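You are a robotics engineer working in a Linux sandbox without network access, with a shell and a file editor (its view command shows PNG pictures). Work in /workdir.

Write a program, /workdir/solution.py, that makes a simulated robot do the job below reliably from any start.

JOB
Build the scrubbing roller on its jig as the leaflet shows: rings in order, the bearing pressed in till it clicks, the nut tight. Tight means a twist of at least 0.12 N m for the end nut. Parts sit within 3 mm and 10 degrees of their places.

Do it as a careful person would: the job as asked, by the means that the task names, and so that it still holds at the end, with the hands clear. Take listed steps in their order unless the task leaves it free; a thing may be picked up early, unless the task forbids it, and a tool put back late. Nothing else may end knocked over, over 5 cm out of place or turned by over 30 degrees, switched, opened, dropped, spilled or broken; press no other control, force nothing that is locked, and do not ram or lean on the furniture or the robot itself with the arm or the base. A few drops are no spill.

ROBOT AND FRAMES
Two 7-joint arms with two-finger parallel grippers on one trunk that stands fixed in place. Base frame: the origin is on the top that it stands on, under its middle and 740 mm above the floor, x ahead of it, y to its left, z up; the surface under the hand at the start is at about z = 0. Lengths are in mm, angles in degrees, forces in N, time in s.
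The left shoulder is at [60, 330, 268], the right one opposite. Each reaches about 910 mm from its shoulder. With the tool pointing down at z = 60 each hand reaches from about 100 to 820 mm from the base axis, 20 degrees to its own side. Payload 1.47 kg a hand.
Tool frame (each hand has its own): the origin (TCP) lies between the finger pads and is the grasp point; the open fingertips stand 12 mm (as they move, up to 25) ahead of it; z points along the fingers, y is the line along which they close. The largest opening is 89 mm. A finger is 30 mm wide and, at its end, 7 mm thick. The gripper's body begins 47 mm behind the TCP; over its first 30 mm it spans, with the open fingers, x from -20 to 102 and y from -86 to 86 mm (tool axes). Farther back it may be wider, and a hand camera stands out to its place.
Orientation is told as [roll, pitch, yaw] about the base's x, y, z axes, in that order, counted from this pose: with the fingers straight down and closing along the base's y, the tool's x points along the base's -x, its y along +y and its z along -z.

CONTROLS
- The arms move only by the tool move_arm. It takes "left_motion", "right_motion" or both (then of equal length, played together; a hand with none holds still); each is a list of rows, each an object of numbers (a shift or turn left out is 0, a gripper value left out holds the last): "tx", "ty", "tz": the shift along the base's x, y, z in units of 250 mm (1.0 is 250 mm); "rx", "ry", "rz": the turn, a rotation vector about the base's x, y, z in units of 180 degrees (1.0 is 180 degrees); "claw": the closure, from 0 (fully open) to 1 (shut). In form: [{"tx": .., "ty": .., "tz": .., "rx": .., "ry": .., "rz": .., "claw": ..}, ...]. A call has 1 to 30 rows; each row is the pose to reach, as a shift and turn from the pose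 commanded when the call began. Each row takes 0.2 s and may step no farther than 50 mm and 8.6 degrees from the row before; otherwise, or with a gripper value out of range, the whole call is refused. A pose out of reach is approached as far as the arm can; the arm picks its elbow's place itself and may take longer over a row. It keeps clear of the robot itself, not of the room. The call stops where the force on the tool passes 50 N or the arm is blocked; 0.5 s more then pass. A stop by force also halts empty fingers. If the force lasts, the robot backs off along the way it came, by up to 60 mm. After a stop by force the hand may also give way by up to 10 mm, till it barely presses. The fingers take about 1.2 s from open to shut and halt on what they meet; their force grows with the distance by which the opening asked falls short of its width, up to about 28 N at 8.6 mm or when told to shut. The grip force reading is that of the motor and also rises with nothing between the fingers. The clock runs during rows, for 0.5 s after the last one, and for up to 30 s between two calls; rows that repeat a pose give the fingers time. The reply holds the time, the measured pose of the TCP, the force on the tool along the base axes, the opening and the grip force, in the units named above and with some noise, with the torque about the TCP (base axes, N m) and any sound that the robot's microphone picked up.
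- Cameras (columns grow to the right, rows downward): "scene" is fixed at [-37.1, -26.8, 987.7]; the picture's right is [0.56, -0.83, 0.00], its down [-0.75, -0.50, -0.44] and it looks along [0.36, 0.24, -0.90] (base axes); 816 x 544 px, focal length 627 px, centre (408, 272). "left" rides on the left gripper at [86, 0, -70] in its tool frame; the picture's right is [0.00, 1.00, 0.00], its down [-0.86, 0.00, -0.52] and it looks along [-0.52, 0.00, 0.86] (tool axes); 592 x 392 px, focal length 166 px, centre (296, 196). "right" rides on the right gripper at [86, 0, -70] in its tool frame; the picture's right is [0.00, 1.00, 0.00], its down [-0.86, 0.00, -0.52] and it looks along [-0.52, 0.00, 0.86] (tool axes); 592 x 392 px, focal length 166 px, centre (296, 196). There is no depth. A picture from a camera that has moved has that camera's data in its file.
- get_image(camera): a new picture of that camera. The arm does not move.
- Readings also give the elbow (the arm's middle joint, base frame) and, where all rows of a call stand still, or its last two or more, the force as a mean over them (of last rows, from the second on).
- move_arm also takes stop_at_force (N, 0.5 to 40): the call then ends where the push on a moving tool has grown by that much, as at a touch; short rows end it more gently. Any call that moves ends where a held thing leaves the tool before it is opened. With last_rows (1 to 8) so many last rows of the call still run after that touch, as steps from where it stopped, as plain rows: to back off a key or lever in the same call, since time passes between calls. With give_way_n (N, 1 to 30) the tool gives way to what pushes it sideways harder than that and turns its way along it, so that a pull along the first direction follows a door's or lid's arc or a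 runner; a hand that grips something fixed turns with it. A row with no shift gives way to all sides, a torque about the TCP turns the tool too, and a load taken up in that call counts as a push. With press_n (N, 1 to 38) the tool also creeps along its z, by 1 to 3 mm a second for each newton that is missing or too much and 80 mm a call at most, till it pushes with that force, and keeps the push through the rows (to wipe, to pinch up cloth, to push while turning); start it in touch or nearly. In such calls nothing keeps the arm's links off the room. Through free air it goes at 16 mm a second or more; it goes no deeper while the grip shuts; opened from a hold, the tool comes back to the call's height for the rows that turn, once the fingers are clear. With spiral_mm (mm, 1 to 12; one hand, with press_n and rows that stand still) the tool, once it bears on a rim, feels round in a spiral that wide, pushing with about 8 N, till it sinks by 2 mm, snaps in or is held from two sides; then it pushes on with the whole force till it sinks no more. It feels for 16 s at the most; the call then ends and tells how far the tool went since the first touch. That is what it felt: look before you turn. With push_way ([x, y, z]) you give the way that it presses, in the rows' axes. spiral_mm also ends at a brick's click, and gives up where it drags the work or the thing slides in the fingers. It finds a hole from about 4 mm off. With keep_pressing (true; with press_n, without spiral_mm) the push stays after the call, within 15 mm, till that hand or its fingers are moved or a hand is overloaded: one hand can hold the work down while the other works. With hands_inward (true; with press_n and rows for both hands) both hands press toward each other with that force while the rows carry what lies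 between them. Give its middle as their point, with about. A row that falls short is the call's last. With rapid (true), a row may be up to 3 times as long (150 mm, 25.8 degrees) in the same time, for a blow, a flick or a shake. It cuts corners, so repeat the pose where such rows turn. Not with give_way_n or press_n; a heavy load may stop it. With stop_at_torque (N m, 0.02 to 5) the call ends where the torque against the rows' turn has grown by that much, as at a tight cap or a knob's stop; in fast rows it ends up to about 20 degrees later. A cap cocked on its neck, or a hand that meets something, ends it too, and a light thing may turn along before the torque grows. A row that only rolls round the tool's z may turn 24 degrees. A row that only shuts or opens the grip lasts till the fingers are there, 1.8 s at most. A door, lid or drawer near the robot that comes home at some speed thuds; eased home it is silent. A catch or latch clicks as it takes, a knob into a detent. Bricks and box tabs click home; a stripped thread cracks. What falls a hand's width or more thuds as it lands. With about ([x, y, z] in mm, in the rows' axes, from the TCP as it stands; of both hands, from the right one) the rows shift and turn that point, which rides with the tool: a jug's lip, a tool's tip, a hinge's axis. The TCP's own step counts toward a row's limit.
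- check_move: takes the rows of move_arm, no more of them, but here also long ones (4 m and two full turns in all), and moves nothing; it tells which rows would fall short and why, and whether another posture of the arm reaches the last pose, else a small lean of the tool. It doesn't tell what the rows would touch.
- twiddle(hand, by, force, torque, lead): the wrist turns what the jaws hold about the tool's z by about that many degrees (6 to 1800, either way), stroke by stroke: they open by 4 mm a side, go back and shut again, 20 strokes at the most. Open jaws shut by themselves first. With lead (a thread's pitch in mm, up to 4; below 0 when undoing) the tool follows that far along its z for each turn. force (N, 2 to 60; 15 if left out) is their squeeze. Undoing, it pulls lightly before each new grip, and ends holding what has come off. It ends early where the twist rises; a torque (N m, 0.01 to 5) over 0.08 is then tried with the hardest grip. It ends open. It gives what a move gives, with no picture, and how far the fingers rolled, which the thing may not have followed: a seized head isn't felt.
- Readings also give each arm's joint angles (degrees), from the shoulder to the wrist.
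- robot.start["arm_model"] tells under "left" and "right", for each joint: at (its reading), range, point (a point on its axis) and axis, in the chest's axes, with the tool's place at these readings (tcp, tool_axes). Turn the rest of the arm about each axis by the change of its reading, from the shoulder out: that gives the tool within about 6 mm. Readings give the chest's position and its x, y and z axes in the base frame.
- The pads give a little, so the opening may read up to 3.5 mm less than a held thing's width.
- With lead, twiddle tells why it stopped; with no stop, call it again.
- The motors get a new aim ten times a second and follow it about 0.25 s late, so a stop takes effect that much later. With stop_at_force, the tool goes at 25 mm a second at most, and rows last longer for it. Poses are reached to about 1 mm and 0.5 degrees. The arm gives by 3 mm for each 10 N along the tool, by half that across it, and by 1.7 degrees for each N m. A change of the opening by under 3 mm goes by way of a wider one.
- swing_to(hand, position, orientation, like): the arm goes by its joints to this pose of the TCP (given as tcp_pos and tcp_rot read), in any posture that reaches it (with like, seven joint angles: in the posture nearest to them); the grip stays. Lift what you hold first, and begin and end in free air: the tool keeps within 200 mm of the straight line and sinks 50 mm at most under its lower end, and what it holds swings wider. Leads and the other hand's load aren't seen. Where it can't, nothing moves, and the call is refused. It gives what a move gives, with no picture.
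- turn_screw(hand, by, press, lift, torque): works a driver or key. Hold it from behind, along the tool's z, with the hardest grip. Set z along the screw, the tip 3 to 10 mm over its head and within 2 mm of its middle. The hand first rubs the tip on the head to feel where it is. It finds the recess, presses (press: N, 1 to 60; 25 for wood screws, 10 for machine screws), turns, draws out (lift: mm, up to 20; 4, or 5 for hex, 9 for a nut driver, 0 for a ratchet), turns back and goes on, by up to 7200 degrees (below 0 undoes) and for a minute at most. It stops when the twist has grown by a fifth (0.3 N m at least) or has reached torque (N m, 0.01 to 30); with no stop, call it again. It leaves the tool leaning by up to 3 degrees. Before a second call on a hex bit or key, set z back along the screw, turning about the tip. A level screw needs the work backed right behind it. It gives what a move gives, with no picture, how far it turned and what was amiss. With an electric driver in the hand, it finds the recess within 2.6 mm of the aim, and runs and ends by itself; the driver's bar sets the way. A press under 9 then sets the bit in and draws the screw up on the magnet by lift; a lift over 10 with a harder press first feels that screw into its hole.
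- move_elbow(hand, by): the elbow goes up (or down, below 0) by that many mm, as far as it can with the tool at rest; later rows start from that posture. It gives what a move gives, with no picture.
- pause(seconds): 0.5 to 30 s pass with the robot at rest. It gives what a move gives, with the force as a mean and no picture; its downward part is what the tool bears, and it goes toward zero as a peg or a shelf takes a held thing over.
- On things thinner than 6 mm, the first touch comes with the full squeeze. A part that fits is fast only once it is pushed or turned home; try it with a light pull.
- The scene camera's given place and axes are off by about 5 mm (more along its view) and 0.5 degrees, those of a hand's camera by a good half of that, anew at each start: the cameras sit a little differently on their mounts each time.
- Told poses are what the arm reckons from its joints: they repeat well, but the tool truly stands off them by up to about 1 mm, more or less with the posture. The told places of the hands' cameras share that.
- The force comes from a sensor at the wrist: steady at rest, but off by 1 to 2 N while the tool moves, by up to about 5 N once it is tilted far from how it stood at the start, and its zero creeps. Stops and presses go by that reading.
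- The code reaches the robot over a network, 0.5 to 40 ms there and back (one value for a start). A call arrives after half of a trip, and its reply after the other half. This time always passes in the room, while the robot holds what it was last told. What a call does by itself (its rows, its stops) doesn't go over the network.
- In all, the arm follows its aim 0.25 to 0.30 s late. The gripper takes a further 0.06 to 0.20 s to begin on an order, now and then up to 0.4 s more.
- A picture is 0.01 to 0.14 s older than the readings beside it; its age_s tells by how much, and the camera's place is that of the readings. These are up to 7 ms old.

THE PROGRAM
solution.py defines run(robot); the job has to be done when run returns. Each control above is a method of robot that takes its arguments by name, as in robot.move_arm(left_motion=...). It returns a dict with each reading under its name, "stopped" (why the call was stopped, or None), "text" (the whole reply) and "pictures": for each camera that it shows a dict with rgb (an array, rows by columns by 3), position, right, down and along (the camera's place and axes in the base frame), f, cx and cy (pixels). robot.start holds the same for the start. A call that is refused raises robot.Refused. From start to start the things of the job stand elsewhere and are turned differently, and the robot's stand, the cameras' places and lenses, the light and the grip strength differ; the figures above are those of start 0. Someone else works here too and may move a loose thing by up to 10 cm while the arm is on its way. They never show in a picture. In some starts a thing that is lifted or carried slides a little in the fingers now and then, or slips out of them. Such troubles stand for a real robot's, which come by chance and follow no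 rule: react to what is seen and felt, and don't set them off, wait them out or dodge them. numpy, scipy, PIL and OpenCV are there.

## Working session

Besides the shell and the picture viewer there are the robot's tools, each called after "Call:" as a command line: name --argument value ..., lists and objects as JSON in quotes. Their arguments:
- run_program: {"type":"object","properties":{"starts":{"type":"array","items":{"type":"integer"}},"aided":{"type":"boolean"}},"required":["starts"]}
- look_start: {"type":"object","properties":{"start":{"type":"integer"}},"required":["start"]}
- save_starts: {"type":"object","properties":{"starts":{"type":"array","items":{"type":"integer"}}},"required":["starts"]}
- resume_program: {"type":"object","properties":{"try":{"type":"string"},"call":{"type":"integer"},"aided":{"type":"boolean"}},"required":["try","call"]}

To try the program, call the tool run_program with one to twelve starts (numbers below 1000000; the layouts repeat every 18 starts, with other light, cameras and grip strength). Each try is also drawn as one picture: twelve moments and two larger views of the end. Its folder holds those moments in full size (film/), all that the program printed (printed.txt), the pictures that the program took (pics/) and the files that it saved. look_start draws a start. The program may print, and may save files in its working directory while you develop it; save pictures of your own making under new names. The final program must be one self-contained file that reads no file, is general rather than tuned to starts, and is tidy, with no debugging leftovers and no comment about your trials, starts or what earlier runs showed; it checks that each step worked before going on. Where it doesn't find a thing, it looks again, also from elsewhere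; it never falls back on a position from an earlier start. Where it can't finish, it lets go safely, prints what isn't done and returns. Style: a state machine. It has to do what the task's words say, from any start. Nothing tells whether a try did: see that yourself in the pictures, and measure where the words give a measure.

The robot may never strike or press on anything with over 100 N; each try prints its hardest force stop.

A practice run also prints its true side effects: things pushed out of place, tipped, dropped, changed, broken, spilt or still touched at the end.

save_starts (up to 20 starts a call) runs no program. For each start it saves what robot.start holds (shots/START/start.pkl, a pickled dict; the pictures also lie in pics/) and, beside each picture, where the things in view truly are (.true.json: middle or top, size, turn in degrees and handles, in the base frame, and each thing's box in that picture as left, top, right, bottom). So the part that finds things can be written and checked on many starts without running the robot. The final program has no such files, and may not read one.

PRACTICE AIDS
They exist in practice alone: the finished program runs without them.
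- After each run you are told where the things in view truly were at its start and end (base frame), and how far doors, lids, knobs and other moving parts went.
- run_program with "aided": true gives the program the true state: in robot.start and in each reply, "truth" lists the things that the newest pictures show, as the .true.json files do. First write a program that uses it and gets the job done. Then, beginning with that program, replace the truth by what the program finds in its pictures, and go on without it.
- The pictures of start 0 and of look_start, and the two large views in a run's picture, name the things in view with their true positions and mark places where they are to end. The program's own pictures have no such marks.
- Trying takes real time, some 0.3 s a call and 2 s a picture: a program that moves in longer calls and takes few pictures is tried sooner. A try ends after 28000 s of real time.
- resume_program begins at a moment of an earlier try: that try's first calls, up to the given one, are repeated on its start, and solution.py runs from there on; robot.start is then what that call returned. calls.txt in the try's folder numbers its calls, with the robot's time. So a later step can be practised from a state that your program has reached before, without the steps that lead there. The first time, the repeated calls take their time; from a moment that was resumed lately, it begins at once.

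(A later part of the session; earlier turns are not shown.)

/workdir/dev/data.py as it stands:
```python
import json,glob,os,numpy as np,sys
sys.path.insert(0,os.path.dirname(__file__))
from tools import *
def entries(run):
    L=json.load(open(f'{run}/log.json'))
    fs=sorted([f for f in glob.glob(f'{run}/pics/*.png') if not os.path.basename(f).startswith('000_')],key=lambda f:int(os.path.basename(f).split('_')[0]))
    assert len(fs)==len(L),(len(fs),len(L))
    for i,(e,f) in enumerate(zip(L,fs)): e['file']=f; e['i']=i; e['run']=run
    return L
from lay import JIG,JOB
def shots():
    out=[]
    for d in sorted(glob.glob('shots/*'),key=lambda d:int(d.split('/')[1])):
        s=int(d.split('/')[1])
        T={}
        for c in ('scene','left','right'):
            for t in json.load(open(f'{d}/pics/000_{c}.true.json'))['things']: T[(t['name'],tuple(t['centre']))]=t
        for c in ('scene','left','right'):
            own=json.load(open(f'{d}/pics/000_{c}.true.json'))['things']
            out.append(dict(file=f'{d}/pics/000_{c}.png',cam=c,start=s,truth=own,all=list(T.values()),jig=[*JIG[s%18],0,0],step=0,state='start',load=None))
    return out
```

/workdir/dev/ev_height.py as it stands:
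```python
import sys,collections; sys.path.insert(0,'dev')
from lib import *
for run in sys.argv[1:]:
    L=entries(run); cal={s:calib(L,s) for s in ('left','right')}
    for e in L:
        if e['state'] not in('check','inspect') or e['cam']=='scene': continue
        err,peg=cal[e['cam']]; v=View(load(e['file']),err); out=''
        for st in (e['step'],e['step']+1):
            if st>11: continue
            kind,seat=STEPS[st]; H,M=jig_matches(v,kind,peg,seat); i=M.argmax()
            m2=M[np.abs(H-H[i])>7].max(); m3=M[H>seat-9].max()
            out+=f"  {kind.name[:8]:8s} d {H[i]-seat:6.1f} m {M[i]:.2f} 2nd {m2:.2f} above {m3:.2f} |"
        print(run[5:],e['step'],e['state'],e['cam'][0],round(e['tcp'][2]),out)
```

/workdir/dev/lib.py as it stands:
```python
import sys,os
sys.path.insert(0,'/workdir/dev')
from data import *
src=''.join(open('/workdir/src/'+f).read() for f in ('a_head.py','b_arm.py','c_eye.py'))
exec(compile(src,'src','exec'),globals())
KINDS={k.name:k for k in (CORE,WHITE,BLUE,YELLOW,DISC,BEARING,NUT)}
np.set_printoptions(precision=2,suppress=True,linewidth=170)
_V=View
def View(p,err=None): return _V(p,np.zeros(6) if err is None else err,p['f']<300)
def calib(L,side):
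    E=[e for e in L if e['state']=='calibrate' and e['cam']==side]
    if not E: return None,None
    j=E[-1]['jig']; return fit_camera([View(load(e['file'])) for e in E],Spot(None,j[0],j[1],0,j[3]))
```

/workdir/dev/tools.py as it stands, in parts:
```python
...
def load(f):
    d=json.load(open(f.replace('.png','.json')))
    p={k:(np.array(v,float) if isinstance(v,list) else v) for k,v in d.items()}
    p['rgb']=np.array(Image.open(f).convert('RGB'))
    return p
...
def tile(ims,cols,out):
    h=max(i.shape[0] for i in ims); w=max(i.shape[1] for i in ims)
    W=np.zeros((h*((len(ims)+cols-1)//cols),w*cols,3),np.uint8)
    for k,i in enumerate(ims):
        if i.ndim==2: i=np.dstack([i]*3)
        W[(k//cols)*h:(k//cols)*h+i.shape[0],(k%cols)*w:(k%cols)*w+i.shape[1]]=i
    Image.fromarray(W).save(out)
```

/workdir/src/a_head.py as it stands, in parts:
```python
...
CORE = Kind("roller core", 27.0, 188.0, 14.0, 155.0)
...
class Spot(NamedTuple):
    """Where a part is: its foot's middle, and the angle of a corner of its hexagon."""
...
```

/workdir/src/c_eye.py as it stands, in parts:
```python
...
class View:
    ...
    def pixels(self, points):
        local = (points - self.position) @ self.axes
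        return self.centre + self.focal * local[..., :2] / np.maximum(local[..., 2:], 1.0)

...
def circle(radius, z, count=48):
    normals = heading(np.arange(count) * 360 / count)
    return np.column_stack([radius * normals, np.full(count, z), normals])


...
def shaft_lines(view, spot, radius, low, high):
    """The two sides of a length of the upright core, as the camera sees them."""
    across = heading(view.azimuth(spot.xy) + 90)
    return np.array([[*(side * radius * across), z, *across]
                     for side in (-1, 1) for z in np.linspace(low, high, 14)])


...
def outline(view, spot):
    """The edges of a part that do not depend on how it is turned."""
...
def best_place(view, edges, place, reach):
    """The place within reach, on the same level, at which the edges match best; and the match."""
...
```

```bash
cd /workdir && for s in 19 20 22; do echo == $s; head -2 runs/020_start$s/printed.txt; grep -n -E "^Setback|^Giv|FAULT|set_aside|grope|inspect|is in place" runs/020_start$s/printed.txt | cut -c1-110; done
```

```text
== 19
/workdir/runs/020_start19
{1: ('carry', 0, 0.5911843623411133), 3: ('carry', 0, 0.5036504088931116), 8: ('fit', 0, 1.0), 10: ('fit', 1, 0.3091076831917542), 11: ('carry', 1, 0.9571103236920674)}
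78:The roller core is in place.
98:[1] set_aside   
118:    FAULT injected ('carry', 0, 0.5911843623411133)
120:Setback: the climbing ring slipped out of the hand.
153:The climbing ring is in place.
172:[2] set_aside   
202:The blue brush ring is in place.
219:    FAULT injected ('carry', 0, 0.5036504088931116)
221:Setback: the yellow brush ring slipped out of the hand.
251:The yellow brush ring is in place.
278:The blue brush ring is in place.
308:The blue brush ring is in place.
326:Setback: the yellow brush ring is not under the hand.
344:[6] grope   
348:[6] set_aside   
363:Setback: the yellow brush ring is not under the hand.
380:Setback: the yellow brush ring is not under the hand.
401:Setback: the yellow brush ring is not under the hand.
441:Setback: the yellow brush ring is no longer where it was.
480:[6] grope   
485:[6] set_aside   
496:[6] grope   
500:[6] set_aside   
511:[6] grope   
515:[6] set_aside   
526:[6] grope   
530:[6] set_aside   
541:[6] grope   
545:[6] set_aside   
556:[6] grope   
560:[6] set_aside   
571:[6] grope   
575:[6] set_aside   
586:Setback: the yellow brush ring is no longer where it was.
629:[6] grope   
633:[6] set_aside   
644:[6] grope   
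648:[6] set_aside   
659:[6] grope   
663:[6] set_aside   
674:[6] grope   
678:[6] set_aside   
689:Setback: the yellow brush ring is no longer where it was.
724:Giving up. Not done: yellow brush ring, blue brush ring, climbing ring, end disc, roller bearing, end nut
== 20
/workdir/runs/020_start20
{0: ('fit', 0, 1.0), 1: ('carry', 1, 1.0), 2: ('fit', 0, 1.0), 6: ('carry', 1, 1.0), 8: ('fit', 1, 0.429757801063836), 9: ('fit', 1, 0.017885732478510996), 10: ('fit', 1, 0.47924399521505506), 11: ('carry', 1, 0.8035577931682002)}
82:    FAULT injected ('fit', 0, 1.0)
84:Setback: the roller core slipped out of the hand.
88:[0] inspect   
110:Setback: the jaws did not close well on the roller core.
134:Setback: the jaws did not close well on the roller core.
159:Setback: the roller core is not under the hand.
198:Setback: the roller core is no longer where it was.
236:Setback: the roller core is no longer where it was.
274:Setback: the roller core is no longer where it was.
312:Setback: the roller core is no longer where it was.
315:Giving up. Not done: roller core, climbing ring, blue brush ring, yellow brush ring, blue brush ring, blue
== 22
/workdir/runs/020_start22
{1: ('carry', 0, 0.5473880943288714), 3: ('carry', 1, 0.42665791925409446), 4: ('carry', 0, 0.36155371551806437), 7: ('fit', 0, 1.0), 9: ('fit', 0, 1.0), 10: ('fit', 1, 0.12568540260664557), 11: ('carry', 1, 1.0)}
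78:The roller core is in place.
95:    FAULT injected ('carry', 0, 0.5473880943288714)
97:Setback: the climbing ring slipped out of the hand.
101:[1] inspect   
131:The climbing ring is in place.
158:The blue brush ring is in place.
179:    FAULT injected ('carry', 0, 0.42665791925409446)
181:Setback: the yellow brush ring slipped out of the hand.
184:[3] inspect   
211:[3] set_aside   
240:The yellow brush ring is in place.
257:    FAULT injected ('carry', 0, 0.36155371551806437)
259:Setback: the blue brush ring slipped out of the hand.
288:The blue brush ring is in place.
306:Setback: the blue brush ring slipped out of the hand.
309:[5] inspect   
340:The blue brush ring is in place.
371:Setback: no yellow brush ring is to be seen.
404:Setback: no yellow brush ring is to be seen.
437:Setback: no yellow brush ring is to be seen.
470:Setback: no yellow brush ring is to be seen.
503:Setback: no yellow brush ring is to be seen.
536:Setback: no yellow brush ring is to be seen.
569:Setback: no yellow brush ring is to be seen.
602:Setback: no yellow brush ring is to be seen.
605:Giving up. Not done: yellow brush ring, blue brush ring, climbing ring, end disc, roller bearing, end nut
```

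```bash
cd /workdir && for s in 23 24 26; do echo == $s; head -2 runs/020_start$s/printed.txt; grep -n -E "^Setback|^Giv|FAULT|set_aside|grope|inspect" runs/020_start$s/printed.txt | cut -c1-110; done
```

```text
== 23
/workdir/runs/020_start23
{0: ('fit', 1, 0.06228882239162575), 1: ('fit', 0, 1.0), 2: ('fit', 0, 1.0), 4: ('carry', 0, 0.42707656032264196), 5: ('carry', 1, 0.531245732390341), 7: ('carry', 1, 0.8712767169945658), 9: ('carry', 0, 0.21107863863872733), 11: ('start', 0, 1.0)}
68:Setback: the roller core has shifted in the hand.
70:[0] set_aside   
101:    FAULT injected ('fit', 0, 0.06228882239162575)
103:Setback: the roller core slipped out of the hand.
107:[0] inspect   
133:    FAULT injected ('fit', 0, 1.0)
135:Setback: the climbing ring slipped out of the hand.
139:[1] inspect   
167:    FAULT injected ('fit', 0, 1.0)
169:Setback: the blue brush ring slipped out of the hand.
173:[2] inspect   
223:    FAULT injected ('carry', 0, 0.42707656032264196)
225:Setback: the blue brush ring slipped out of the hand.
271:    FAULT injected ('carry', 0, 0.531245732390341)
273:Setback: the blue brush ring slipped out of the hand.
286:Setback: the blue brush ring is not under the hand.
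330:[6] set_aside   
377:    FAULT injected ('carry', 0, 0.8712767169945658)
379:Setback: the blue brush ring slipped out of the hand.
382:[7] inspect   
459:    FAULT injected ('carry', 0, 0.21107863863872733)
461:Setback: the end disc slipped out of the hand.
546:    FAULT injected ('start', 0, 1.0)
548:Setback: the end nut slipped out of the hand.
552:[11] inspect   
== 24
/workdir/runs/020_start24
{0: ('carry', 1, 1.0), 2: ('carry', 1, 1.0), 5: ('carry', 1, 0.07830741821859755), 6: ('carry', 1, 0.8581482024027698), 8: ('fit', 0, 1.0), 10: ('fit', 0, 1.0), 11: ('start', 0, 1.0)}
70:    FAULT injected ('carry', 0, 1.0)
72:Setback: the roller core slipped out of the hand.
76:[0] inspect   
137:    FAULT injected ('carry', 0, 1.0)
139:Setback: the blue brush ring slipped out of the hand.
142:[2] inspect   
220:    FAULT injected ('carry', 0, 0.07830741821859755)
222:Setback: the blue brush ring slipped out of the hand.
268:    FAULT injected ('carry', 0, 0.8581482024027698)
270:Setback: the yellow brush ring slipped out of the hand.
273:[6] inspect   
292:Setback: the yellow brush ring is not under the hand.
318:[6] grope   
322:[6] set_aside   
333:[6] grope   
337:[6] set_aside   
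348:[6] grope   
352:[6] set_aside   
363:[6] grope   
367:[6] set_aside   
378:Setback: the yellow brush ring is no longer where it was.
416:[6] grope   
422:[6] set_aside   
433:[6] grope   
438:[6] set_aside   
479:Setback: the blue brush ring is not under the hand.
526:[8] set_aside   
550:    FAULT injected ('fit', 0, 1.0)
552:Setback: the climbing ring slipped out of the hand.
556:[8] inspect   
577:Setback: the climbing ring does not sit in its place.
581:[8] inspect   
665:    FAULT injected ('fit', 0, 1.0)
667:Setback: the roller bearing slipped out of the hand.
671:[10] inspect   
704:    FAULT injected ('start', 0, 1.0)
706:Setback: the end nut slipped out of the hand.
710:[11] inspect   
== 26
/workdir/runs/020_start26
{0: ('fit', 1, 0.3463911467131674), 3: ('carry', 1, 0.689277614681239), 4: ('carry', 1, 0.5339930040696926), 6: ('carry', 1, 0.5313252746636433), 7: ('carry', 1, 0.35848779293032007), 8: ('carry', 1, 1.0), 9: ('fit', 1, 0.12736701041604426), 10: ('fit', 0, 1.0), 11: ('carry', 1, 0.09592962682460693)}
75:    FAULT injected ('fit', 0, 0.3463911467131674)
77:Setback: the roller core slipped out of the hand.
81:[0] inspect   
157:    FAULT injected ('carry', 0, 0.689277614681239)
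159:Setback: the yellow brush ring slipped out of the hand.
162:[3] inspect   
209:    FAULT injected ('carry', 0, 0.5339930040696926)
211:Setback: the blue brush ring slipped out of the hand.
285:    FAULT injected ('carry', 0, 0.5313252746636433)
287:Setback: the yellow brush ring slipped out of the hand.
326:Setback: the blue brush ring is not under the hand.
346:    FAULT injected ('carry', 0, 0.35848779293032007)
348:Setback: the blue brush ring slipped out of the hand.
394:    FAULT injected ('carry', 0, 1.0)
396:Setback: the climbing ring slipped out of the hand.
399:[8] inspect   
429:Setback: the climbing ring does not sit in its place.
433:[8] inspect   
478:    FAULT injected ('fit', 0, 0.12736701041604426)
480:Setback: the end disc slipped out of the hand.
484:[9] inspect   
502:[10] set_aside   
526:    FAULT injected ('fit', 0, 1.0)
528:Setback: the roller bearing slipped out of the hand.
532:[10] inspect   
561:    FAULT injected ('carry', 0, 0.09592962682460693)
563:Setback: the end nut slipped out of the hand.
578:Setback: the hand met something on its way to the end nut.
596:[11] set_aside   
```

```bash
cd /workdir && sed -n 76,112p runs/020_start20/printed.txt | cut -c1-170; cat dev/why.py; python dev/ev_height.py runs/020_start20 runs/020_start23 runs/020_start24 runs/020_start26 runs/020_start22| grep -E " inspect|start20"
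```

```text
[0] carry   
    134 r [230.8, 2.0, 198.1] [0.1, -0.2, -116.2] F [0.2, 0.1, -1.0] gap 14.8  
    136 r [351.1, 99.6, 198.2] [-0.2, 0.1, -150.0] F [0.3, 0.0, -0.6] gap 14.8  
[0] line_up   
    pic#22 right [([-0.5, 0.7, 61.2], 0, 6)]
[0] fit_core  [-0.2, -0.0, 0.0, 191.0, 350.6, 100.1] 
    FAULT injected ('fit', 0, 1.0)
    139 r [350.4, 100.3, 188.9] [-0.1, 0.0, -149.9] F [0.1, 0.6, -0.1] gap 14.0 {'stop_at_force': 4.0} 
Setback: the roller core slipped out of the hand.
[0] recover   
    140 r [350.4, 100.3, 188.9] [-0.1, 0.0, -149.9] F [-0.1, 0.4, -0.1] gap 44.5  
    141 r [350.9, 100.0, 258.5] [-0.2, 0.1, -149.9] F [0.0, 0.3, -0.2] gap 44.5  
[0] inspect   
    144 r [351.3, 99.8, 258.0] [0.2, 0.0, -63.8] F [0.4, 0.0, -0.2] gap 44.5  
    pic#23 right 
[0] find roller core  
[0] search   
    150 r [173.0, -639.9, 330.1] [0.0, -0.1, 109.9] F [0.2, 0.6, -0.4] gap 44.5  
    pic#24 scene 
    154 r [511.6, -165.5, 300.4] [0.1, -0.2, -160.2] F [0.3, -0.1, 0.0] gap 44.5  
    pic#25 right 
[0] choose   
[0] approach  [322.5, 130.1, 0.0, 0.0] 
    155 r [511.4, -165.6, 300.3] [0.0, -0.1, -160.2] F [-0.1, 0.1, 0.1] gap 44.5  
    158 r [322.0, 130.5, 257.8] [0.2, 0.2, -119.4] F [0.7, 0.2, 0.2] gap 44.5  
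    pic#26 right 
[0] close_in   
    160 r [321.9, 129.9, 224.8] [0.1, 0.2, -119.5] F [0.1, 0.6, -0.2] gap 44.5 {'stop_at_force': 5} 
    pic#27 right 
    161 r [331.8, 139.8, 225.3] [0.0, 0.1, -105.1] F [0.0, 0.3, 0.0] gap 44.5 {'stop_at_force': 4.0} 
    164 r [332.0, 139.8, 154.3] [0.0, 0.1, -105.2] F [0.3, 0.5, 0.1] gap 44.5 {'stop_at_force': 5} 
    pic#28 right 
[0] take  [330.9, 142.7, 0.0, 15.0] 
    166 r [331.8, 139.9, 154.3] [0.0, 0.1, -105.1] F [-0.1, 0.2, 0.1] gap 0.0  
Setback: the jaws did not close well on the roller core.
[0] recover   
    167 r [331.8, 139.9, 154.3] [0.0, 0.1, -105.1] F [0.0, 0.2, 0.2] gap 43.2  
import sys; sys.path.insert(0,'dev')
from lib import *
ims=[]
for run in sys.argv[1:]:
    L=entries(run); cal={s:calib(L,s)[0] for s in ('left','right')}
    for e,n in zip(L,L[1:]):
        if n['state']=='recover' and e['state']!='recover':
            p=load(e['file']); v=View(p,cal.get(e['cam'])); kind,seat=STEPS[e['step']]; jig=Spot(None,*e['jig'])
            tg=e['target']; g,S=part_scores(v,jig,seat); near=np.linalg.norm(g[...,:2]-tg[:2],axis=2)<30
            sc=S[kind]*near; xy=g[np.unravel_index(sc.argmax(),sc.shape)][:2] if sc.max()>0 else np.array(tg[:2])
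            _,m=best_place(v,outline(v,Spot(kind,*xy)),np.array([*xy,0]),7)
            T=[t['centre'] for t in e['truth'] or [] if t['name']==kind.name]
            print(run[5:],e['i'],e['state'],kind.name,np.round(tg[:2]),'score %.2f match %.2f'%(sc.max(),m),{k.name[:9]:round(float((S[k]*near).max()),2) for k in S if k is not kind and (S[k]*near).max()>0.4},T,e['rot'])
            im=top(p,[*tg[:2],8],90,0.9); cv2.putText(im,f"{run[-2:]} #{e['i']}",(1,12),0,0.45,(255,0,255)); ims.append(im)
tile(ims,7,'v/m.png')
020_start20 0 inspect r 258   roller c d  -10.5 m 0.33 2nd 0.29 above 0.31 |  climbing d   16.0 m 0.23 2nd 0.21 above 0.23 |
020_start23 0 inspect r 258   roller c d    0.5 m 0.48 2nd 0.31 above 0.48 |  climbing d  138.5 m 0.22 2nd 0.19 above 0.22 |
020_start23 1 inspect r 258   climbing d    3.5 m 0.37 2nd 0.33 above 0.37 |  blue bru d  -15.5 m 0.26 2nd 0.25 above 0.25 |
020_start23 1 inspect r 159   climbing d    1.0 m 0.44 2nd 0.29 above 0.44 |  blue bru d  -16.5 m 0.24 2nd 0.18 above 0.18 |
020_start23 2 inspect r 257   blue bru d   -6.5 m 0.42 2nd 0.37 above 0.42 |  yellow b d   94.0 m 0.33 2nd 0.23 above 0.33 |
020_start23 2 inspect r 158   blue bru d   -0.5 m 0.41 2nd 0.28 above 0.41 |  yellow b d   96.5 m 0.15 2nd 0.14 above 0.15 |
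020_start23 7 inspect r 258   blue bru d   20.0 m 0.29 2nd 0.23 above 0.29 |  climbing d   16.0 m 0.20 2nd 0.19 above 0.20 |
020_start23 7 inspect r 163   blue bru d  -18.0 m 0.19 2nd 0.12 above 0.12 |  climbing d    8.0 m 0.13 2nd 0.11 above 0.13 |
020_start23 11 inspect l 258   end nut  d    8.0 m 0.58 2nd 0.18 above 0.58 |
020_start24 0 inspect r 258   roller c d    0.0 m 0.31 2nd 0.29 above 0.31 |  climbing d   15.0 m 0.24 2nd 0.23 above 0.24 |
020_start24 2 inspect l 258   blue bru d   -8.5 m 0.50 2nd 0.47 above 0.50 |  yellow b d  133.0 m 0.19 2nd 0.19 above 0.19 |
020_start24 2 inspect l 159   blue bru d   -1.5 m 0.54 2nd 0.29 above 0.54 |  yellow b d  -19.0 m 0.18 2nd 0.13 above 0.13 |
020_start24 6 inspect l 258   yellow b d  -19.5 m 0.19 2nd 0.13 above 0.13 |  blue bru d  -24.0 m 0.23 2nd 0.14 above 0.12 |
020_start24 6 inspect l 159   yellow b d  -18.5 m 0.18 2nd 0.11 above 0.11 |  blue bru d   23.5 m 0.11 2nd 0.09 above 0.11 |
020_start24 8 inspect l 258   climbing d   16.0 m 0.55 2nd 0.37 above 0.55 |  end disc d   16.5 m 0.26 2nd 0.26 above 0.26 |
020_start24 8 inspect l 258   climbing d   21.0 m 0.53 2nd 0.45 above 0.53 |  end disc d    0.5 m 0.32 2nd 0.26 above 0.32 |
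020_start24 10 inspect l 257   roller b d    2.5 m 0.69 2nd 0.38 above 0.69 |  end nut  d   -3.0 m 0.26 2nd 0.09 above 0.26 |
020_start24 11 inspect l 257   end nut  d    8.0 m 0.62 2nd 0.19 above 0.62 |
020_start26 0 inspect r 258   roller c d   -1.0 m 0.42 2nd 0.38 above 0.42 |  climbing d  168.5 m 0.28 2nd 0.21 above 0.28 |
020_start26 3 inspect l 258   yellow b d  -21.5 m 0.20 2nd 0.17 above 0.13 |  blue bru d  -24.0 m 0.20 2nd 0.14 above 0.13 |
020_start26 3 inspect l 159   yellow b d  -19.5 m 0.20 2nd 0.15 above 0.15 |  blue bru d  -24.0 m 0.16 2nd 0.15 above 0.15 |
020_start26 8 inspect l 258   climbing d   13.5 m 0.54 2nd 0.33 above 0.54 |  end disc d   -3.0 m 0.31 2nd 0.28 above 0.31 |
020_start26 8 inspect l 258   climbing d   19.5 m 0.43 2nd 0.42 above 0.43 |  end disc d   -3.0 m 0.31 2nd 0.26 above 0.31 |
020_start26 9 inspect l 258   end disc d    1.5 m 0.54 2nd 0.33 above 0.54 |  roller b d    5.0 m 0.42 2nd 0.32 above 0.42 |
020_start26 10 inspect l 258   roller b d    2.5 m 0.72 2nd 0.42 above 0.72 |  end nut  d   -3.0 m 0.30 2nd 0.09 above 0.30 |
020_start22 1 inspect r 257   climbing d    9.5 m 0.24 2nd 0.23 above 0.24 |  blue bru d  155.5 m 0.20 2nd 0.16 above 0.20 |
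020_start22 1 inspect r 158   climbing d    4.0 m 0.20 2nd 0.20 above 0.20 |  blue bru d   91.0 m 0.19 2nd 0.15 above 0.19 |
020_start22 3 inspect l 258   yellow b d  -20.0 m 0.19 2nd 0.14 above 0.14 |  blue bru d  -24.0 m 0.20 2nd 0.15 above 0.13 |
020_start22 3 inspect l 159   yellow b d  -21.0 m 0.18 2nd 0.17 above 0.17 |  blue bru d   91.5 m 0.16 2nd 0.15 above 0.16 |
020_start22 5 inspect r 258   blue bru d  -17.5 m 0.44 2nd 0.32 above 0.29 |  yellow b d   42.0 m 0.13 2nd 0.12 above 0.13 |
020_start22 5 inspect r 159   blue bru d  -18.0 m 0.50 2nd 0.25 above 0.25 |  yellow b d   43.0 m 0.13 2nd 0.10 above 0.13 |
```

```bash
cd /workdir && sed -n 310,364p runs/020_start19/printed.txt | cut -c1-150; sed -n 296,312p runs/020_start22/printed.txt | cut -c1-250
```

```text
[6] find yellow brush ring  
[6] search   
    436 l [172.7, 639.4, 329.5] [0.0, -0.1, -110.0] F [0.0, 0.9, -0.4] gap 78.0  
    pic#61 scene 
[6] choose   
[6] approach  [412.5, 328.5, 0.0, 0.0] 
    437 l [172.9, 639.3, 329.5] [0.0, -0.1, -110.0] F [0.2, 0.5, -0.6] gap 78.5  
    439 l [412.7, 327.4, 257.7] [0.1, 0.0, -165.1] F [-0.2, 0.4, 0.2] gap 78.5  
    pic#62 left 
[6] approach  [392.5, 343.5, 0.0, 0.0] 
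    440 l [412.4, 328.6, 258.5] [0.0, 0.0, -165.1] F [0.0, 0.6, -0.4] gap 78.5  
    442 l [392.5, 344.1, 257.8] [0.1, 0.1, -147.3] F [0.2, 0.9, -0.3] gap 78.5  
    pic#63 left 
[6] close_in   
    450 l [392.4, 340.5, 63.3] [0.0, 0.0, -147.5] F [0.0, 0.3, -0.3] gap 78.5 {'stop_at_force': 5} 
    pic#64 left 
Setback: the yellow brush ring is not under the hand.
[6] recover   
    451 l [392.6, 340.5, 63.5] [0.1, 0.1, -147.5] F [0.3, 0.7, -0.1] gap 78.5  
    453 l [391.9, 341.3, 257.9] [0.2, 0.2, -147.5] F [0.2, 0.8, -0.5] gap 78.0  
    pic#65 left 
[6] find yellow brush ring  
[6] search   
    456 l [174.6, 639.8, 330.3] [-0.2, 0.1, -110.1] F [0.3, 0.8, -0.6] gap 78.5  
    pic#66 scene 
[6] choose   
[6] approach  [415.0, 328.5, 0.0, 0.0] 
    458 l [173.1, 640.0, 330.3] [-0.2, 0.1, -110.1] F [0.1, 0.7, -0.3] gap 78.5  
    460 l [414.8, 327.6, 258.1] [0.0, 0.0, -165.2] F [0.0, 0.4, -0.2] gap 78.5  
    pic#67 left 
[6] approach  [392.5, 343.5, 0.0, 0.0] 
    462 l [414.9, 328.9, 258.1] [0.0, 0.0, -165.2] F [0.1, 0.8, -0.3] gap 78.5  
    463 l [392.5, 343.2, 257.8] [0.0, 0.0, -147.8] F [0.3, 0.8, -0.1] gap 78.5  
    pic#68 left 
[6] grope   
    472 l [392.3, 341.1, 53.0] [0.0, -0.1, -147.7] F [0.0, 1.0, -0.4] gap 78.5 {'stop_at_force': 5} 
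    473 l [392.5, 341.6, 23.3] [0.0, -0.1, -147.8] F [0.1, 0.6, 0.0] gap 78.5 {'stop_at_force': 4.0} 
    475 l [392.5, 341.7, 23.4] [0.0, 0.0, -147.8] F [-0.1, 0.5, 0.3] gap 57.2  
[6] set_aside   
    477 l [391.7, 341.1, 257.7] [0.0, 0.0, -147.7] F [0.4, 0.7, -0.3] gap 57.2  
    478 l [400.1, 361.1, 257.7] [-0.1, 0.0, -144.8] F [0.2, 0.7, -0.6] gap 57.2  
    487 l [400.2, 360.8, 48.0] [-0.1, 0.0, -144.8] F [0.4, 0.7, -0.2] gap 57.2 {'stop_at_force': 4.0} 
    490 l [400.2, 361.3, 23.6] [-0.1, 0.1, -144.8] F [0.2, 0.8, 1.0] gap 57.2 {'stop_at_force': 4.0} ['stopped in row 10 (left hand): the force on the
    491 l [400.1, 361.3, 23.6] [-0.1, 0.1, -144.8] F [0.1, 0.4, -0.2] gap 78.5  
    492 l [399.9, 361.1, 257.7] [0.4, 0.0, -144.8] F [0.2, 0.9, 0.2] gap 78.5  
[6] approach  [400.0, 361.0, 0.0, 0.0] 
    493 l [400.1, 361.1, 257.7] [0.3, -0.1, -144.8] F [0.0, 1.0, 0.0] gap 78.5  
    495 l [400.4, 360.6, 258.5] [-0.1, -0.1, -174.7] F [0.6, 0.9, -0.3] gap 78.5  
    pic#69 left 
[6] close_in   
    496 l [397.7, 365.8, 257.9] [-0.1, -0.1, -174.6] F [0.4, 1.1, 0.1] gap 78.5 {'stop_at_force': 4.0} 
    504 l [397.5, 366.3, 62.5] [-0.2, -0.2, -174.6] F [0.6, 0.8, 0.3] gap 78.5 {'stop_at_force': 5} 
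    pic#70 left 
Setback: the yellow brush ring is not under the hand.
[6] recover   
[5] close_in   
    403 r [417.6, -177.6, 63.3] [-0.1, 0.1, -156.7] F [0.3, 0.1, -0.5] gap 78.3 {'stop_at_force': 5} 
    pic#58 right 
    405 r [418.4, -178.0, 22.8] [-0.1, 0.1, -156.7] F [0.4, -0.5, -0.5] gap 78.3 {'stop_at_force': 5} 
    pic#59 right 
[5] take  [417.3, -179.3, 0.0, 43.0] 
    407 r [418.5, -178.0, 23.0] [-0.1, 0.1, -156.7] F [0.3, -0.2, -0.3] gap 56.1  
[5] carry   
    409 r [417.0, -178.6, 257.3] [-0.1, 0.1, -156.7] F [0.4, -0.4, -1.3] gap 56.1  
    411 r [356.0, 39.6, 258.9] [0.0, -0.5, -112.1] F [-0.3, -0.1, -1.0] gap 0.0  ['heard: thud', 'stopped in row 6 (right hand): the held thing left the tool; the commanded pose is now the measured one']
Setback: the blue brush ring slipped out of the hand.
[5] recover   
    413 r [357.2, 37.9, 258.6] [0.0, -0.4, -112.2] F [0.6, 0.2, -0.6] gap 79.2  
[5] inspect   
    415 r [351.2, 47.7, 257.9] [0.0, 0.0, -67.5] F [0.6, -0.2, -0.3] gap 79.2  
    pic#60 right 
    420 r [351.2, 48.2, 158.7] [-0.1, -0.1, -67.7] F [0.5, -0.2, -0.8] gap 79.2 {'stop_at_force': 4.0} 
```

```bash
cd /workdir && python dev/why.py runs/020_start19 runs/020_start24 runs/020_start26 runs/020_start23 | cut -c1-260
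```

```text
020_start19 25 close_in climbing ring [199. 122.] score 0.09 match 0.23 {} [[199.0, 123.0, 8.0], [484.0, 290.0, 8.0]] [-0.1, 0.0, 123.6]
020_start19 43 close_in yellow brush ring [356. 330.] score 0.99 match 0.49 {} [[356.0, 330.0, 9.0], [374.0, -108.0, 9.0]] [0.1, 0.2, 121.2]
020_start19 64 close_in yellow brush ring [392. 341.] score 1.00 match 0.23 {} [[399.0, 343.0, 29.0], [350.0, 200.0, 77.0]] [0.0, 0.0, -147.5]
020_start19 70 close_in yellow brush ring [398. 366.] score 0.99 match 0.25 {} [[404.0, 366.0, 29.0], [350.0, 200.0, 77.0]] [-0.2, -0.2, -174.6]
020_start19 74 close_in yellow brush ring [420. 351.] score 0.80 match 0.25 {} [[404.0, 366.0, 29.0], [350.0, 200.0, 77.0]] [0.0, 0.0, -176.6]
020_start19 80 close_in yellow brush ring [425. 381.] score 0.66 match 0.22 {} [[403.0, 368.0, 28.0], [350.0, 200.0, 77.0]] [0.1, -0.2, -172.1]
020_start19 95 approach yellow brush ring [382. 363.] score 0.51 match 0.22 {} [[403.0, 368.0, 28.0], [350.0, 200.0, 77.0]] [0.1, -0.2, -174.2]
020_start19 117 approach yellow brush ring [400. 361.] score 0.55 match 0.25 {} [[406.0, 361.0, 28.0], [350.0, 200.0, 77.0]] [0.0, -0.1, -174.7]
020_start19 137 approach yellow brush ring [400. 361.] score 0.55 match 0.25 {} [[407.0, 361.0, 28.0], [350.0, 200.0, 77.0]] [0.2, 0.1, -174.8]
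020_start24 43 close_in blue brush ring [245. 409.] score 0.96 match 0.51 {} [[350.0, 200.0, 95.0], [350.0, 200.0, 59.0], [317.0, -166.0, 9.0], [245.0, 408.0, 9.0]] [0.0, 0.0, -156.9]
020_start24 57 close_in yellow brush ring [432.  51.] score 0.95 match 0.31 {'end nut': 0.68, 'end disc': 0.42} [[350.0, 200.0, 77.0], [433.0, 50.0, 19.0]] [-0.1, 0.0, 143.3]
020_start24 69 approach yellow brush ring [440.  41.] score 0.99 match 0.58 {'end nut': 0.48} [[350.0, 200.0, 77.0], [441.0, 40.0, 18.0]] [-0.2, 0.0, 142.9]
020_start24 92 close_in blue brush ring [ 318. -164.] score 0.09 match 0.05 {} [[350.0, 200.0, 95.0], [350.0, 200.0, 59.0], [391.0, -155.0, 9.0], [350.0, 200.0, 113.0]] [0.0, -0.2, -147.0]
020_start26 44 close_in blue brush ring [155.  56.] score 1.00 match 0.51 {} [[156.0, 56.0, 9.0], [371.0, 349.0, 9.0], [424.0, -223.0, 9.0], [350.0, 50.0, 59.0]] [-0.1, -0.1, 109.1]
020_start26 58 close_in yellow brush ring [277. 363.] score 0.93 match 0.57 {} [[279.0, 363.0, 9.0], [350.0, 50.0, 77.0]] [0.0, 0.0, -171.7]
020_start26 66 close_in blue brush ring [370. 349.] score 0.47 match 0.32 {} [[350.0, 50.0, 95.0], [314.0, 339.0, 9.0], [350.0, 50.0, 113.0], [350.0, 50.0, 59.0]] [0.0, -0.1, -176.6]
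020_start26 70 close_in blue brush ring [312. 340.] score 0.97 match 0.53 {} [[350.0, 50.0, 95.0], [314.0, 339.0, 9.0], [350.0, 50.0, 113.0], [350.0, 50.0, 59.0]] [-0.1, 0.0, -178.1]
020_start26 102 close_in end nut [491. 132.] score 0.98 match 0.62 {'roller be': 0.47} [[491.0, 133.0, 8.0]] [0.1, 0.1, 19.9]
020_start26 105 close_in end nut [548. -11.] score 1.00 match 0.51 {} [[553.0, -8.0, 8.0]] [-0.2, -21.9, -4.9]
020_start23 46 close_in blue brush ring [331. 209.] score 0.97 match 0.50 {} [[300.0, 50.0, 59.0], [333.0, 209.0, 9.0], [373.0, -340.0, 9.0], [451.0, 297.0, 9.0]] [0.1, -0.2, 156.7]
020_start23 55 close_in blue brush ring [451. 297.] score 1.00 match 0.42 {} [[300.0, 50.0, 59.0], [300.0, 50.0, 95.0], [373.0, -340.0, 9.0], [451.0, 297.0, 9.0]] [0.0, -0.2, 25.1]
020_start23 58 close_in blue brush ring [398. 158.] score 0.10 match 0.07 {} [[300.0, 50.0, 59.0], [300.0, 50.0, 95.0], [373.0, -340.0, 9.0], [450.0, 211.0, 9.0]] [-0.2, 0.1, 153.0]
020_start23 90 close_in end disc [447. 104.] score 0.00 match 0.38 {'roller be': 0.49} [[447.0, 103.0, 8.0]] [0.0, 0.2, 3.0]
```

View /workdir/v/m.png

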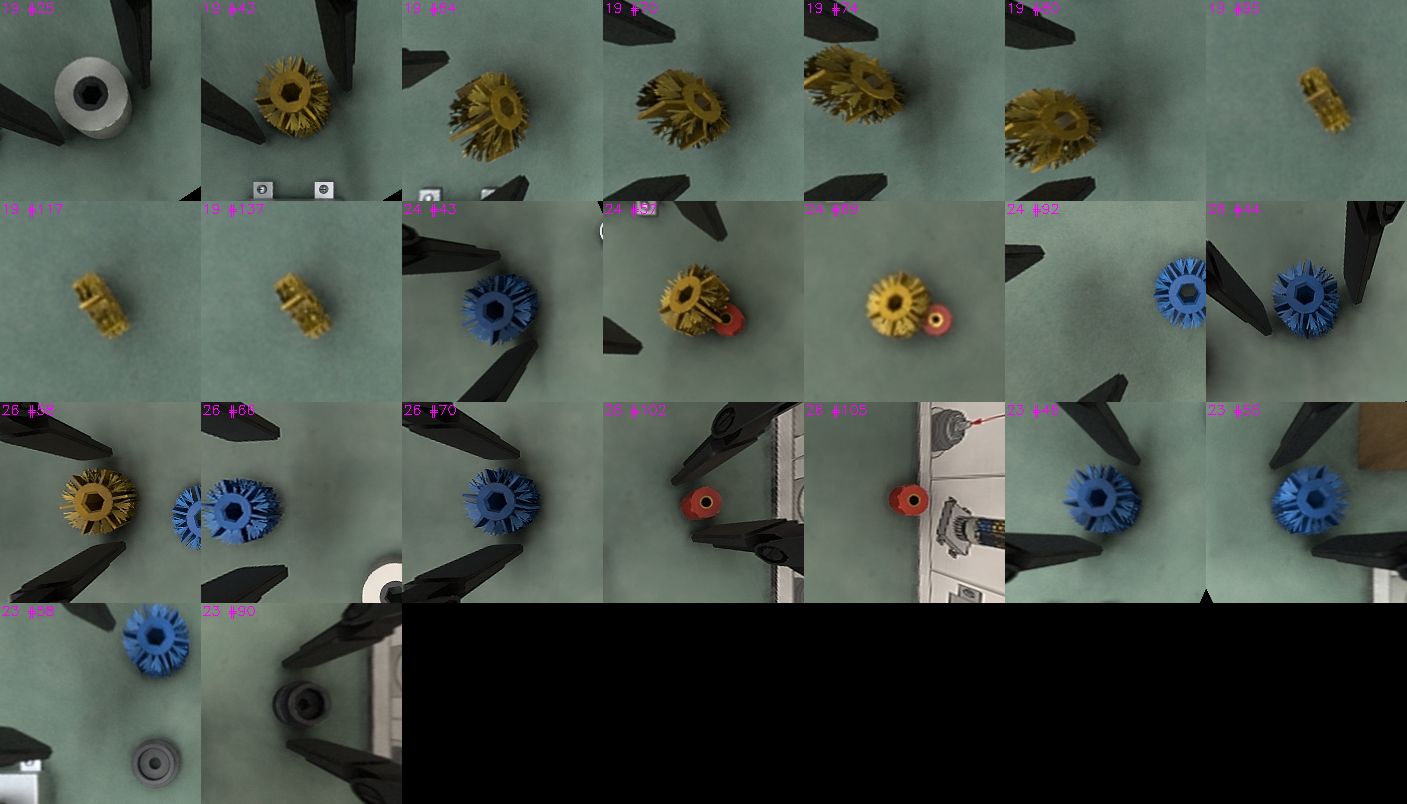

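```bash
cd /workdir && grep -h -A1 "line_up" runs/01[4-9]*/printed.txt runs/020*/printed.txt | grep "pic#" | sed 's/.*\[(\[//; s/)\]//; s/\]//' | awk -F, '{printf "%s,%s,%s t%s |", $1,$2,$3,$4; if(NR%7==0) print ""}'; echo; sed -n 56,72p runs/020_start23/printed.txt | cut -c1-150
```

```text
-0.1, -0.2, 61.0 t 0 |0.4, 0.3, 15.0 t 0 |-0.4, 0.1, 14.3 t 0 |-0.1, -0.0, 14.2 t 0 |-0.2, 0.4, 14.0 t 0 |-0.5, -0.0, 13.8 t 0 |-0.2, 0.1, 13.2 t 0 |
-0.3, -0.1, 14.3 t 1 |-0.7, 0.1, 15.3 t 0 |0.0, 0.2, 17.0 t 0 |0.8, 0.6, 22.0 t 0 |0.2, -0.1, 18.1 t 0 |0.1, 0.3, 61.8 t 0 |1.2, 0.7, 14.6 t 0 |
0.1, -0.3, 13.6 t 0 |0.6, -0.5, 14.0 t 0 |0.5, 0.2, 13.8 t 0 |-0.2, 0.2, 14.2 t 0 |-1.0, -0.3, 61.5 t 0 |0.2, -0.5, 15.4 t 0 |-0.1, 0.7, 14.9 t 0 |
0.9, -0.5, 14.7 t 0 |-0.2, 0.3, 14.6 t 0 |0.1, 0.1, 14.2 t 0 |0.1, 0.2, 14.2 t 0 |-0.2, 0.3, 14.1 t 0 |0.4, 0.5, 14.9 t 0 |-0.4, -0.1, 16.5 t 0 |
-0.1, -0.1, 22.6 t 0 |-0.4, -0.3, 18.9 t 0 |-0.6, 0.2, 60.7 t 0 |0.2, -0.4, 14.6 t 0 |0.1, -0.2, 14.3 t 0 |-0.6, -0.2, 14.1 t 0 |0.5, -0.4, 14.0 t 0 |
-0.3, -0.3, 14.6 t 0 |0.7, 0.3, 13.9 t 0 |1.2, -0.3, 13.9 t 0 |-0.1, -0.5, 14.5 t 0 |-0.4, -0.3, 16.7 t 0 |1.0, -0.5, 21.5 t 0 |0.3, 0.3, 18.2 t 0 |
-0.1, 0.1, 61.8 t 0 |-0.0, -1.1, 14.6 t 0 |-0.6, -0.4, 14.6 t 0 |0.5, -0.1, 14.0 t 0 |-1.4, -0.4, 14.2 t 0 |0.5, 0.4, 14.0 t 0 |-0.3, -1.0, 13.3 t 0 |
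-1.5, -0.6, 14.2 t 0 |-0.0, -0.1, 14.7 t 0 |-0.3, -0.4, 16.7 t 0 |-1.5, 0.1, 21.7 t 0 |0.7, 0.2, 18.7 t 1 |2.0, 0.2, 61.2 t 0 |0.2, 0.1, 15.3 t 0 |
0.8, 0.6, 14.3 t 0 |-1.2, -0.5, 13.4 t 0 |1.9, -0.3, 14.4 t 0 |0.2, 0.2, 14.5 t 0 |-0.2, 0.2, 14.3 t 0 |1.2, -0.6, 13.9 t 0 |1.1, 0.5, 14.7 t 0 |
0.7, 0.4, 16.2 t 0 |1.5, -0.5, 21.4 t 0 |-0.2, -0.3, 19.0 t 1 |-0.3, -0.2, 60.6 t 0 |-1.3, 0.4, 15.4 t 0 |-0.8, -0.4, 13.3 t 0 |0.1, -0.2, 14.4 t 0 |
0.4, 0.3, 14.1 t 0 |1.2, 0.3, 14.0 t 0 |-0.5, 0.7, 61.2 t 0 |1.0, -0.1, 60.2 t 0 |1.4, -0.1, 15.1 t 0 |0.8, -0.0, 13.9 t 0 |-0.4, 0.1, 13.8 t 0 |
0.1, 0.1, 13.6 t 0 |-0.5, -0.3, 13.8 t 0 |    pic#16 right [,, t |-0.4, -0.1, 61.1 t 0 |0.2, -0.1, 14.9 t 0 |0.1, 0.6, 14.4 t 0 |-0.1, 0.2, 14.1 t 0 |
0.8, -0.2, 13.9 t 0 |-0.2, 0.1, 13.7 t 0 |0.7, 0.6, 14.7 t 0 |1.0, -0.5, 14.6 t 0 |0.9, -0.1, 15.3 t 0 |-0.6, 0.1, 16.8 t 0 |1.1, 0.5, 21.4 t 0 |
-0.0, 0.1, 18.6 t 0 |-0.8, 0.5, 14.7 t 0 |0.9, 0.0, 14.5 t 0 |0.7, -0.4, 14.7 t 0 |0.3, 0.1, 13.9 t 0 |-1.1, 1.0, 13.4 t 0 |-0.4, 1.2, 14.6 t 0 |
0.4, -0.5, 14.8 t 0 |-0.3, -0.3, 17.0 t 8 |1.3, 0.6, 15.7 t 7 |0.1, -0.2, 15.9 t 0 |0.8, 0.5, 21.6 t 0 |-0.2, -0.0, 19.1 t 0 |-0.7, 0.6, 60.0 t 0 |
-0.3, 0.1, 15.2 t 1 |1.2, -0.4, 14.2 t 0 |-0.1, -0.0, 13.4 t 0 |0.7, 0.2, 13.5 t 0 |2.0, 0.5, 14.3 t 0 |1.3, -0.1, 14.6 t 0 |0.9, 0.5, 14.2 t 0 |
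2.4, -0.4, 13.1 t 11 |1.0, 0.2, 15.4 t 10 |0.4, 0.8, 16.4 t 0 |1.7, -0.2, 21.8 t 0 |0.6, -0.1, 18.4 t 0 |
    120 r [341.8, -186.4, 224.9] [-0.1, -0.2, -153.3] F [0.3, -0.1, -0.2] gap 44.1 {'stop_at_force': 5} 
    pic#14 right 
    120 r [343.5, -186.3, 225.1] [-0.1, -0.1, -150.1] F [0.5, -0.1, 0.0] gap 44.1 {'stop_at_force': 4.0} 
    124 r [343.3, -186.4, 155.2] [-0.1, -0.1, -150.2] F [0.4, 0.0, -0.2] gap 44.1 {'stop_at_force': 5} 
    pic#15 right 
[0] take  [343.7, -186.3, 0.0, 32.0] 
    125 r [343.3, -186.4, 155.1] [-0.1, -0.1, -150.2] F [0.4, -0.2, -0.1] gap 14.1  
[0] carry   
    126 r [343.1, -186.1, 198.1] [-0.1, -0.1, -150.2] F [0.3, -0.1, -1.3] gap 14.1  
    129 r [299.2, 50.9, 198.2] [-0.1, -0.1, -150.1] F [0.2, -0.5, 0.2] gap 14.1  
[0] line_up   
    pic#16 right []
Setback: the roller core has shifted in the hand.
[0] recover   
[0] set_aside   
    130 r [299.4, 50.8, 258.2] [-0.2, -0.1, -150.2] F [0.3, 0.0, -0.9] gap 14.1  
    132 r [259.6, -129.0, 257.9] [-0.2, -0.1, -149.6] F [0.2, 0.1, -0.9] gap 14.1  
```

```bash
cd /workdir && cat > /tmp/q.py <<'P'
import sys; sys.path.insert(0,'dev')
from lib import *
ims=[]
for run in ['runs/020_start23','runs/020_start20','runs/020_start24','runs/020_start26','runs/020_start19','runs/020_start22','runs/019_start18','runs/019_start21','runs/019_start29','runs/018_start7']:
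    L=entries(run); cal={s:calib(L,s)[0] for s in ('left','right')}
    for e in L:
        if e['state']=='line_up' and e['step']==0:
            p=load(e['file']); v=View(p,cal[e['cam']]); t=np.array(e['tcp']); sp=Spot(CORE,t[0],t[1],t[2]-155)
            pl,m=best_place(v,outline(v,sp),np.array(sp[1:4]),9)
            pl2,m2=best_place(v,shaft_lines(v,sp,7.6,45,160),np.array(sp[1:4]),4)
            pl3,m3=best_place(v,circle(24,20),np.array(sp[1:4]),9)
            print(run,e['i'],pl-sp[1:4],round(m,2),pl2-sp[1:4],round(m2,2),pl3-sp[1:4],round(m3,2))
            im=np.ascontiguousarray(cv2.resize(p['rgb'][40:260,196:396],None,fx=1.4,fy=1.4))
            for q in v.pixels(outline(v,sp)[:,:3]+pl): cv2.circle(im,(int((q[0]-196+.5)*1.4),int((q[1]-40+.5)*1.4)),1,(255,0,255),-1)
            ims.append(im)
tile(ims,6,'v/m.png')
P
python /tmp/q.py
```

```text
runs/020_start23 16 [9.6 6.  0. ] 0.34 [-2.8 -0.4  0. ] 0.42 [9. 9. 0.] 0.38
runs/020_start23 22 [1.8 2.8 0. ] 0.4 [3.8 3.8 0. ] 0.28 [2.6 1.4 0. ] 0.5
runs/020_start20 22 [-0.4 -0.2  0. ] 0.46 [-0.4 -0.2  0. ] 0.39 [-0.8  0.   0. ] 0.51
runs/020_start26 19 [-0.2  0.8  0. ] 0.47 [-1.   0.4  0. ] 0.41 [-0.4  0.6  0. ] 0.51
runs/020_start19 18 [0.4 3.  0. ] 0.4 [-0.2 -0.2  0. ] 0.33 [0.4 3.2 0. ] 0.49
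runs/020_start22 17 [ 1.8 -0.4  0. ] 0.45 [-3. -3.  0.] 0.38 [ 1.8 -0.4  0. ] 0.49
runs/019_start18 16 [0.6 2.6 0. ] 0.39 [ 1. -5.  0.] 0.29 [1.  3.2 0. ] 0.46
runs/019_start21 18 [1.6 2.4 0. ] 0.42 [2.8 3.2 0. ] 0.37 [1.6 2.  0. ] 0.48
runs/019_start29 60 [1.4 0.6 0. ] 0.39 [4.6 3.  0. ] 0.29 [1.4 0.6 0. ] 0.46
runs/018_start7 16 [0.4 1.  0. ] 0.4 [0.  4.2 0. ] 0.36 [1.  1.2 0. ] 0.44
```

View /workdir/v/m.png

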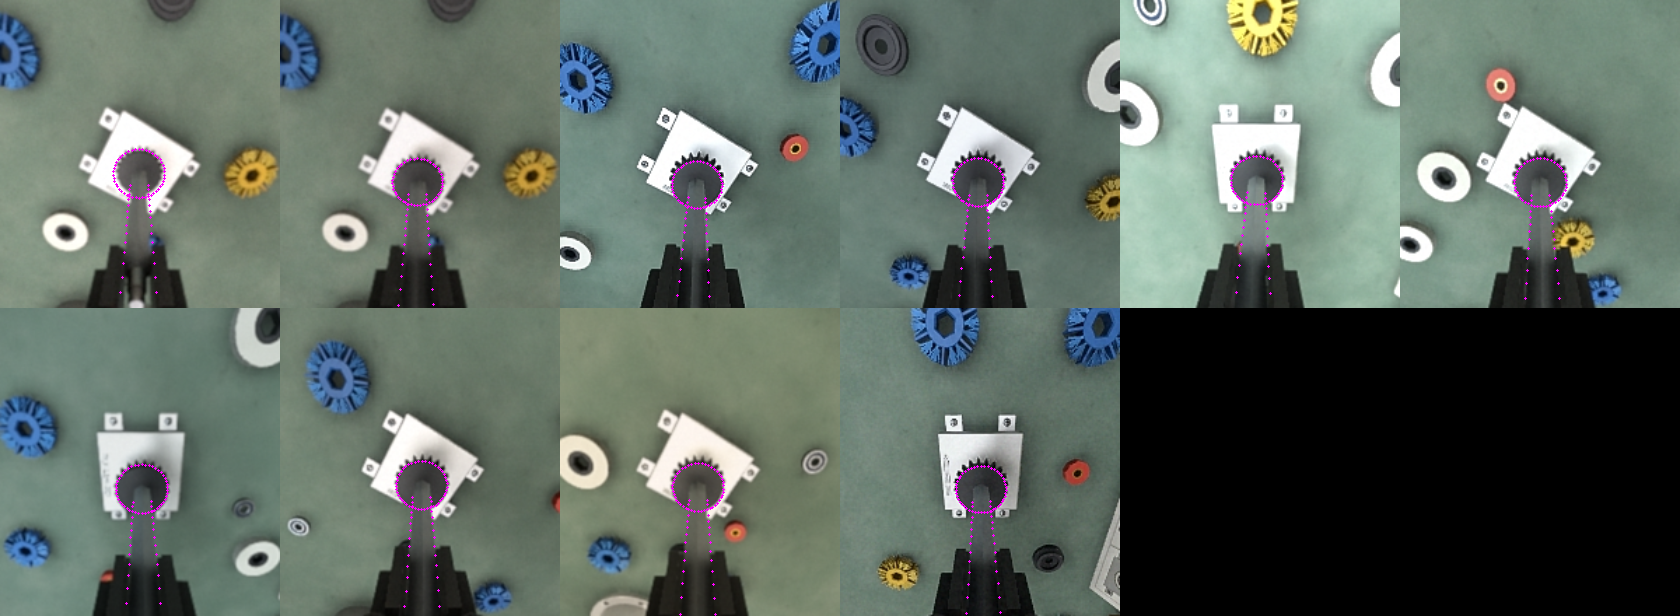

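```bash
cd /workdir && sed -n 72,80p runs/020_start23/printed.txt | cut -c1-200; grep -n "" runs/020_start23/calls.txt | sed -n 58,66p | cut -c1-200
```

```text
    132 r [259.6, -129.0, 257.9] [-0.2, -0.1, -149.6] F [0.2, 0.1, -0.9] gap 14.1  
    136 r [261.1, -128.5, 184.5] [0.3, 0.1, -149.7] F [0.4, -0.2, 0.3] gap 14.1 {'stop_at_force': 4.0} ['stopped in row 8 (right hand): the force on the tool changed by as much as was asked; the comma
    137 r [260.1, -128.9, 184.2] [0.1, 0.2, -149.6] F [0.1, 0.1, 0.5] gap 14.1 {'stop_at_force': 4.0} ['stopped in row 2 (right hand): the force on the tool changed by as much as was asked; the comman
    138 r [260.2, -128.9, 184.0] [-0.3, -0.1, -149.7] F [0.3, -0.2, -0.1] gap 44.3  
    139 r [260.0, -129.8, 257.4] [-0.3, 0.0, -149.7] F [0.3, -0.3, 0.0] gap 44.3  
[0] approach  [260.0, -129.2, 0.0, 0.0] 
    140 r [259.6, -129.7, 257.9] [-0.3, -0.1, -149.6] F [0.3, -0.1, 0.0] gap 44.3  
    141 r [259.7, -129.4, 257.7] [-0.3, -0.1, -134.9] F [0.3, -0.1, 0.0] gap 44.3  
    pic#17 right 
58:58 138.1 s move_arm
59:59 139.1 s move_arm
60:60 139.2 s check_move
61:61 139.9 s move_arm
62:62 140.9 s move_arm
63:63 140.9 s get_image
64:64 143.1 s move_arm
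65:65 143.1 s get_image
66:66 144.0 s move_arm
```

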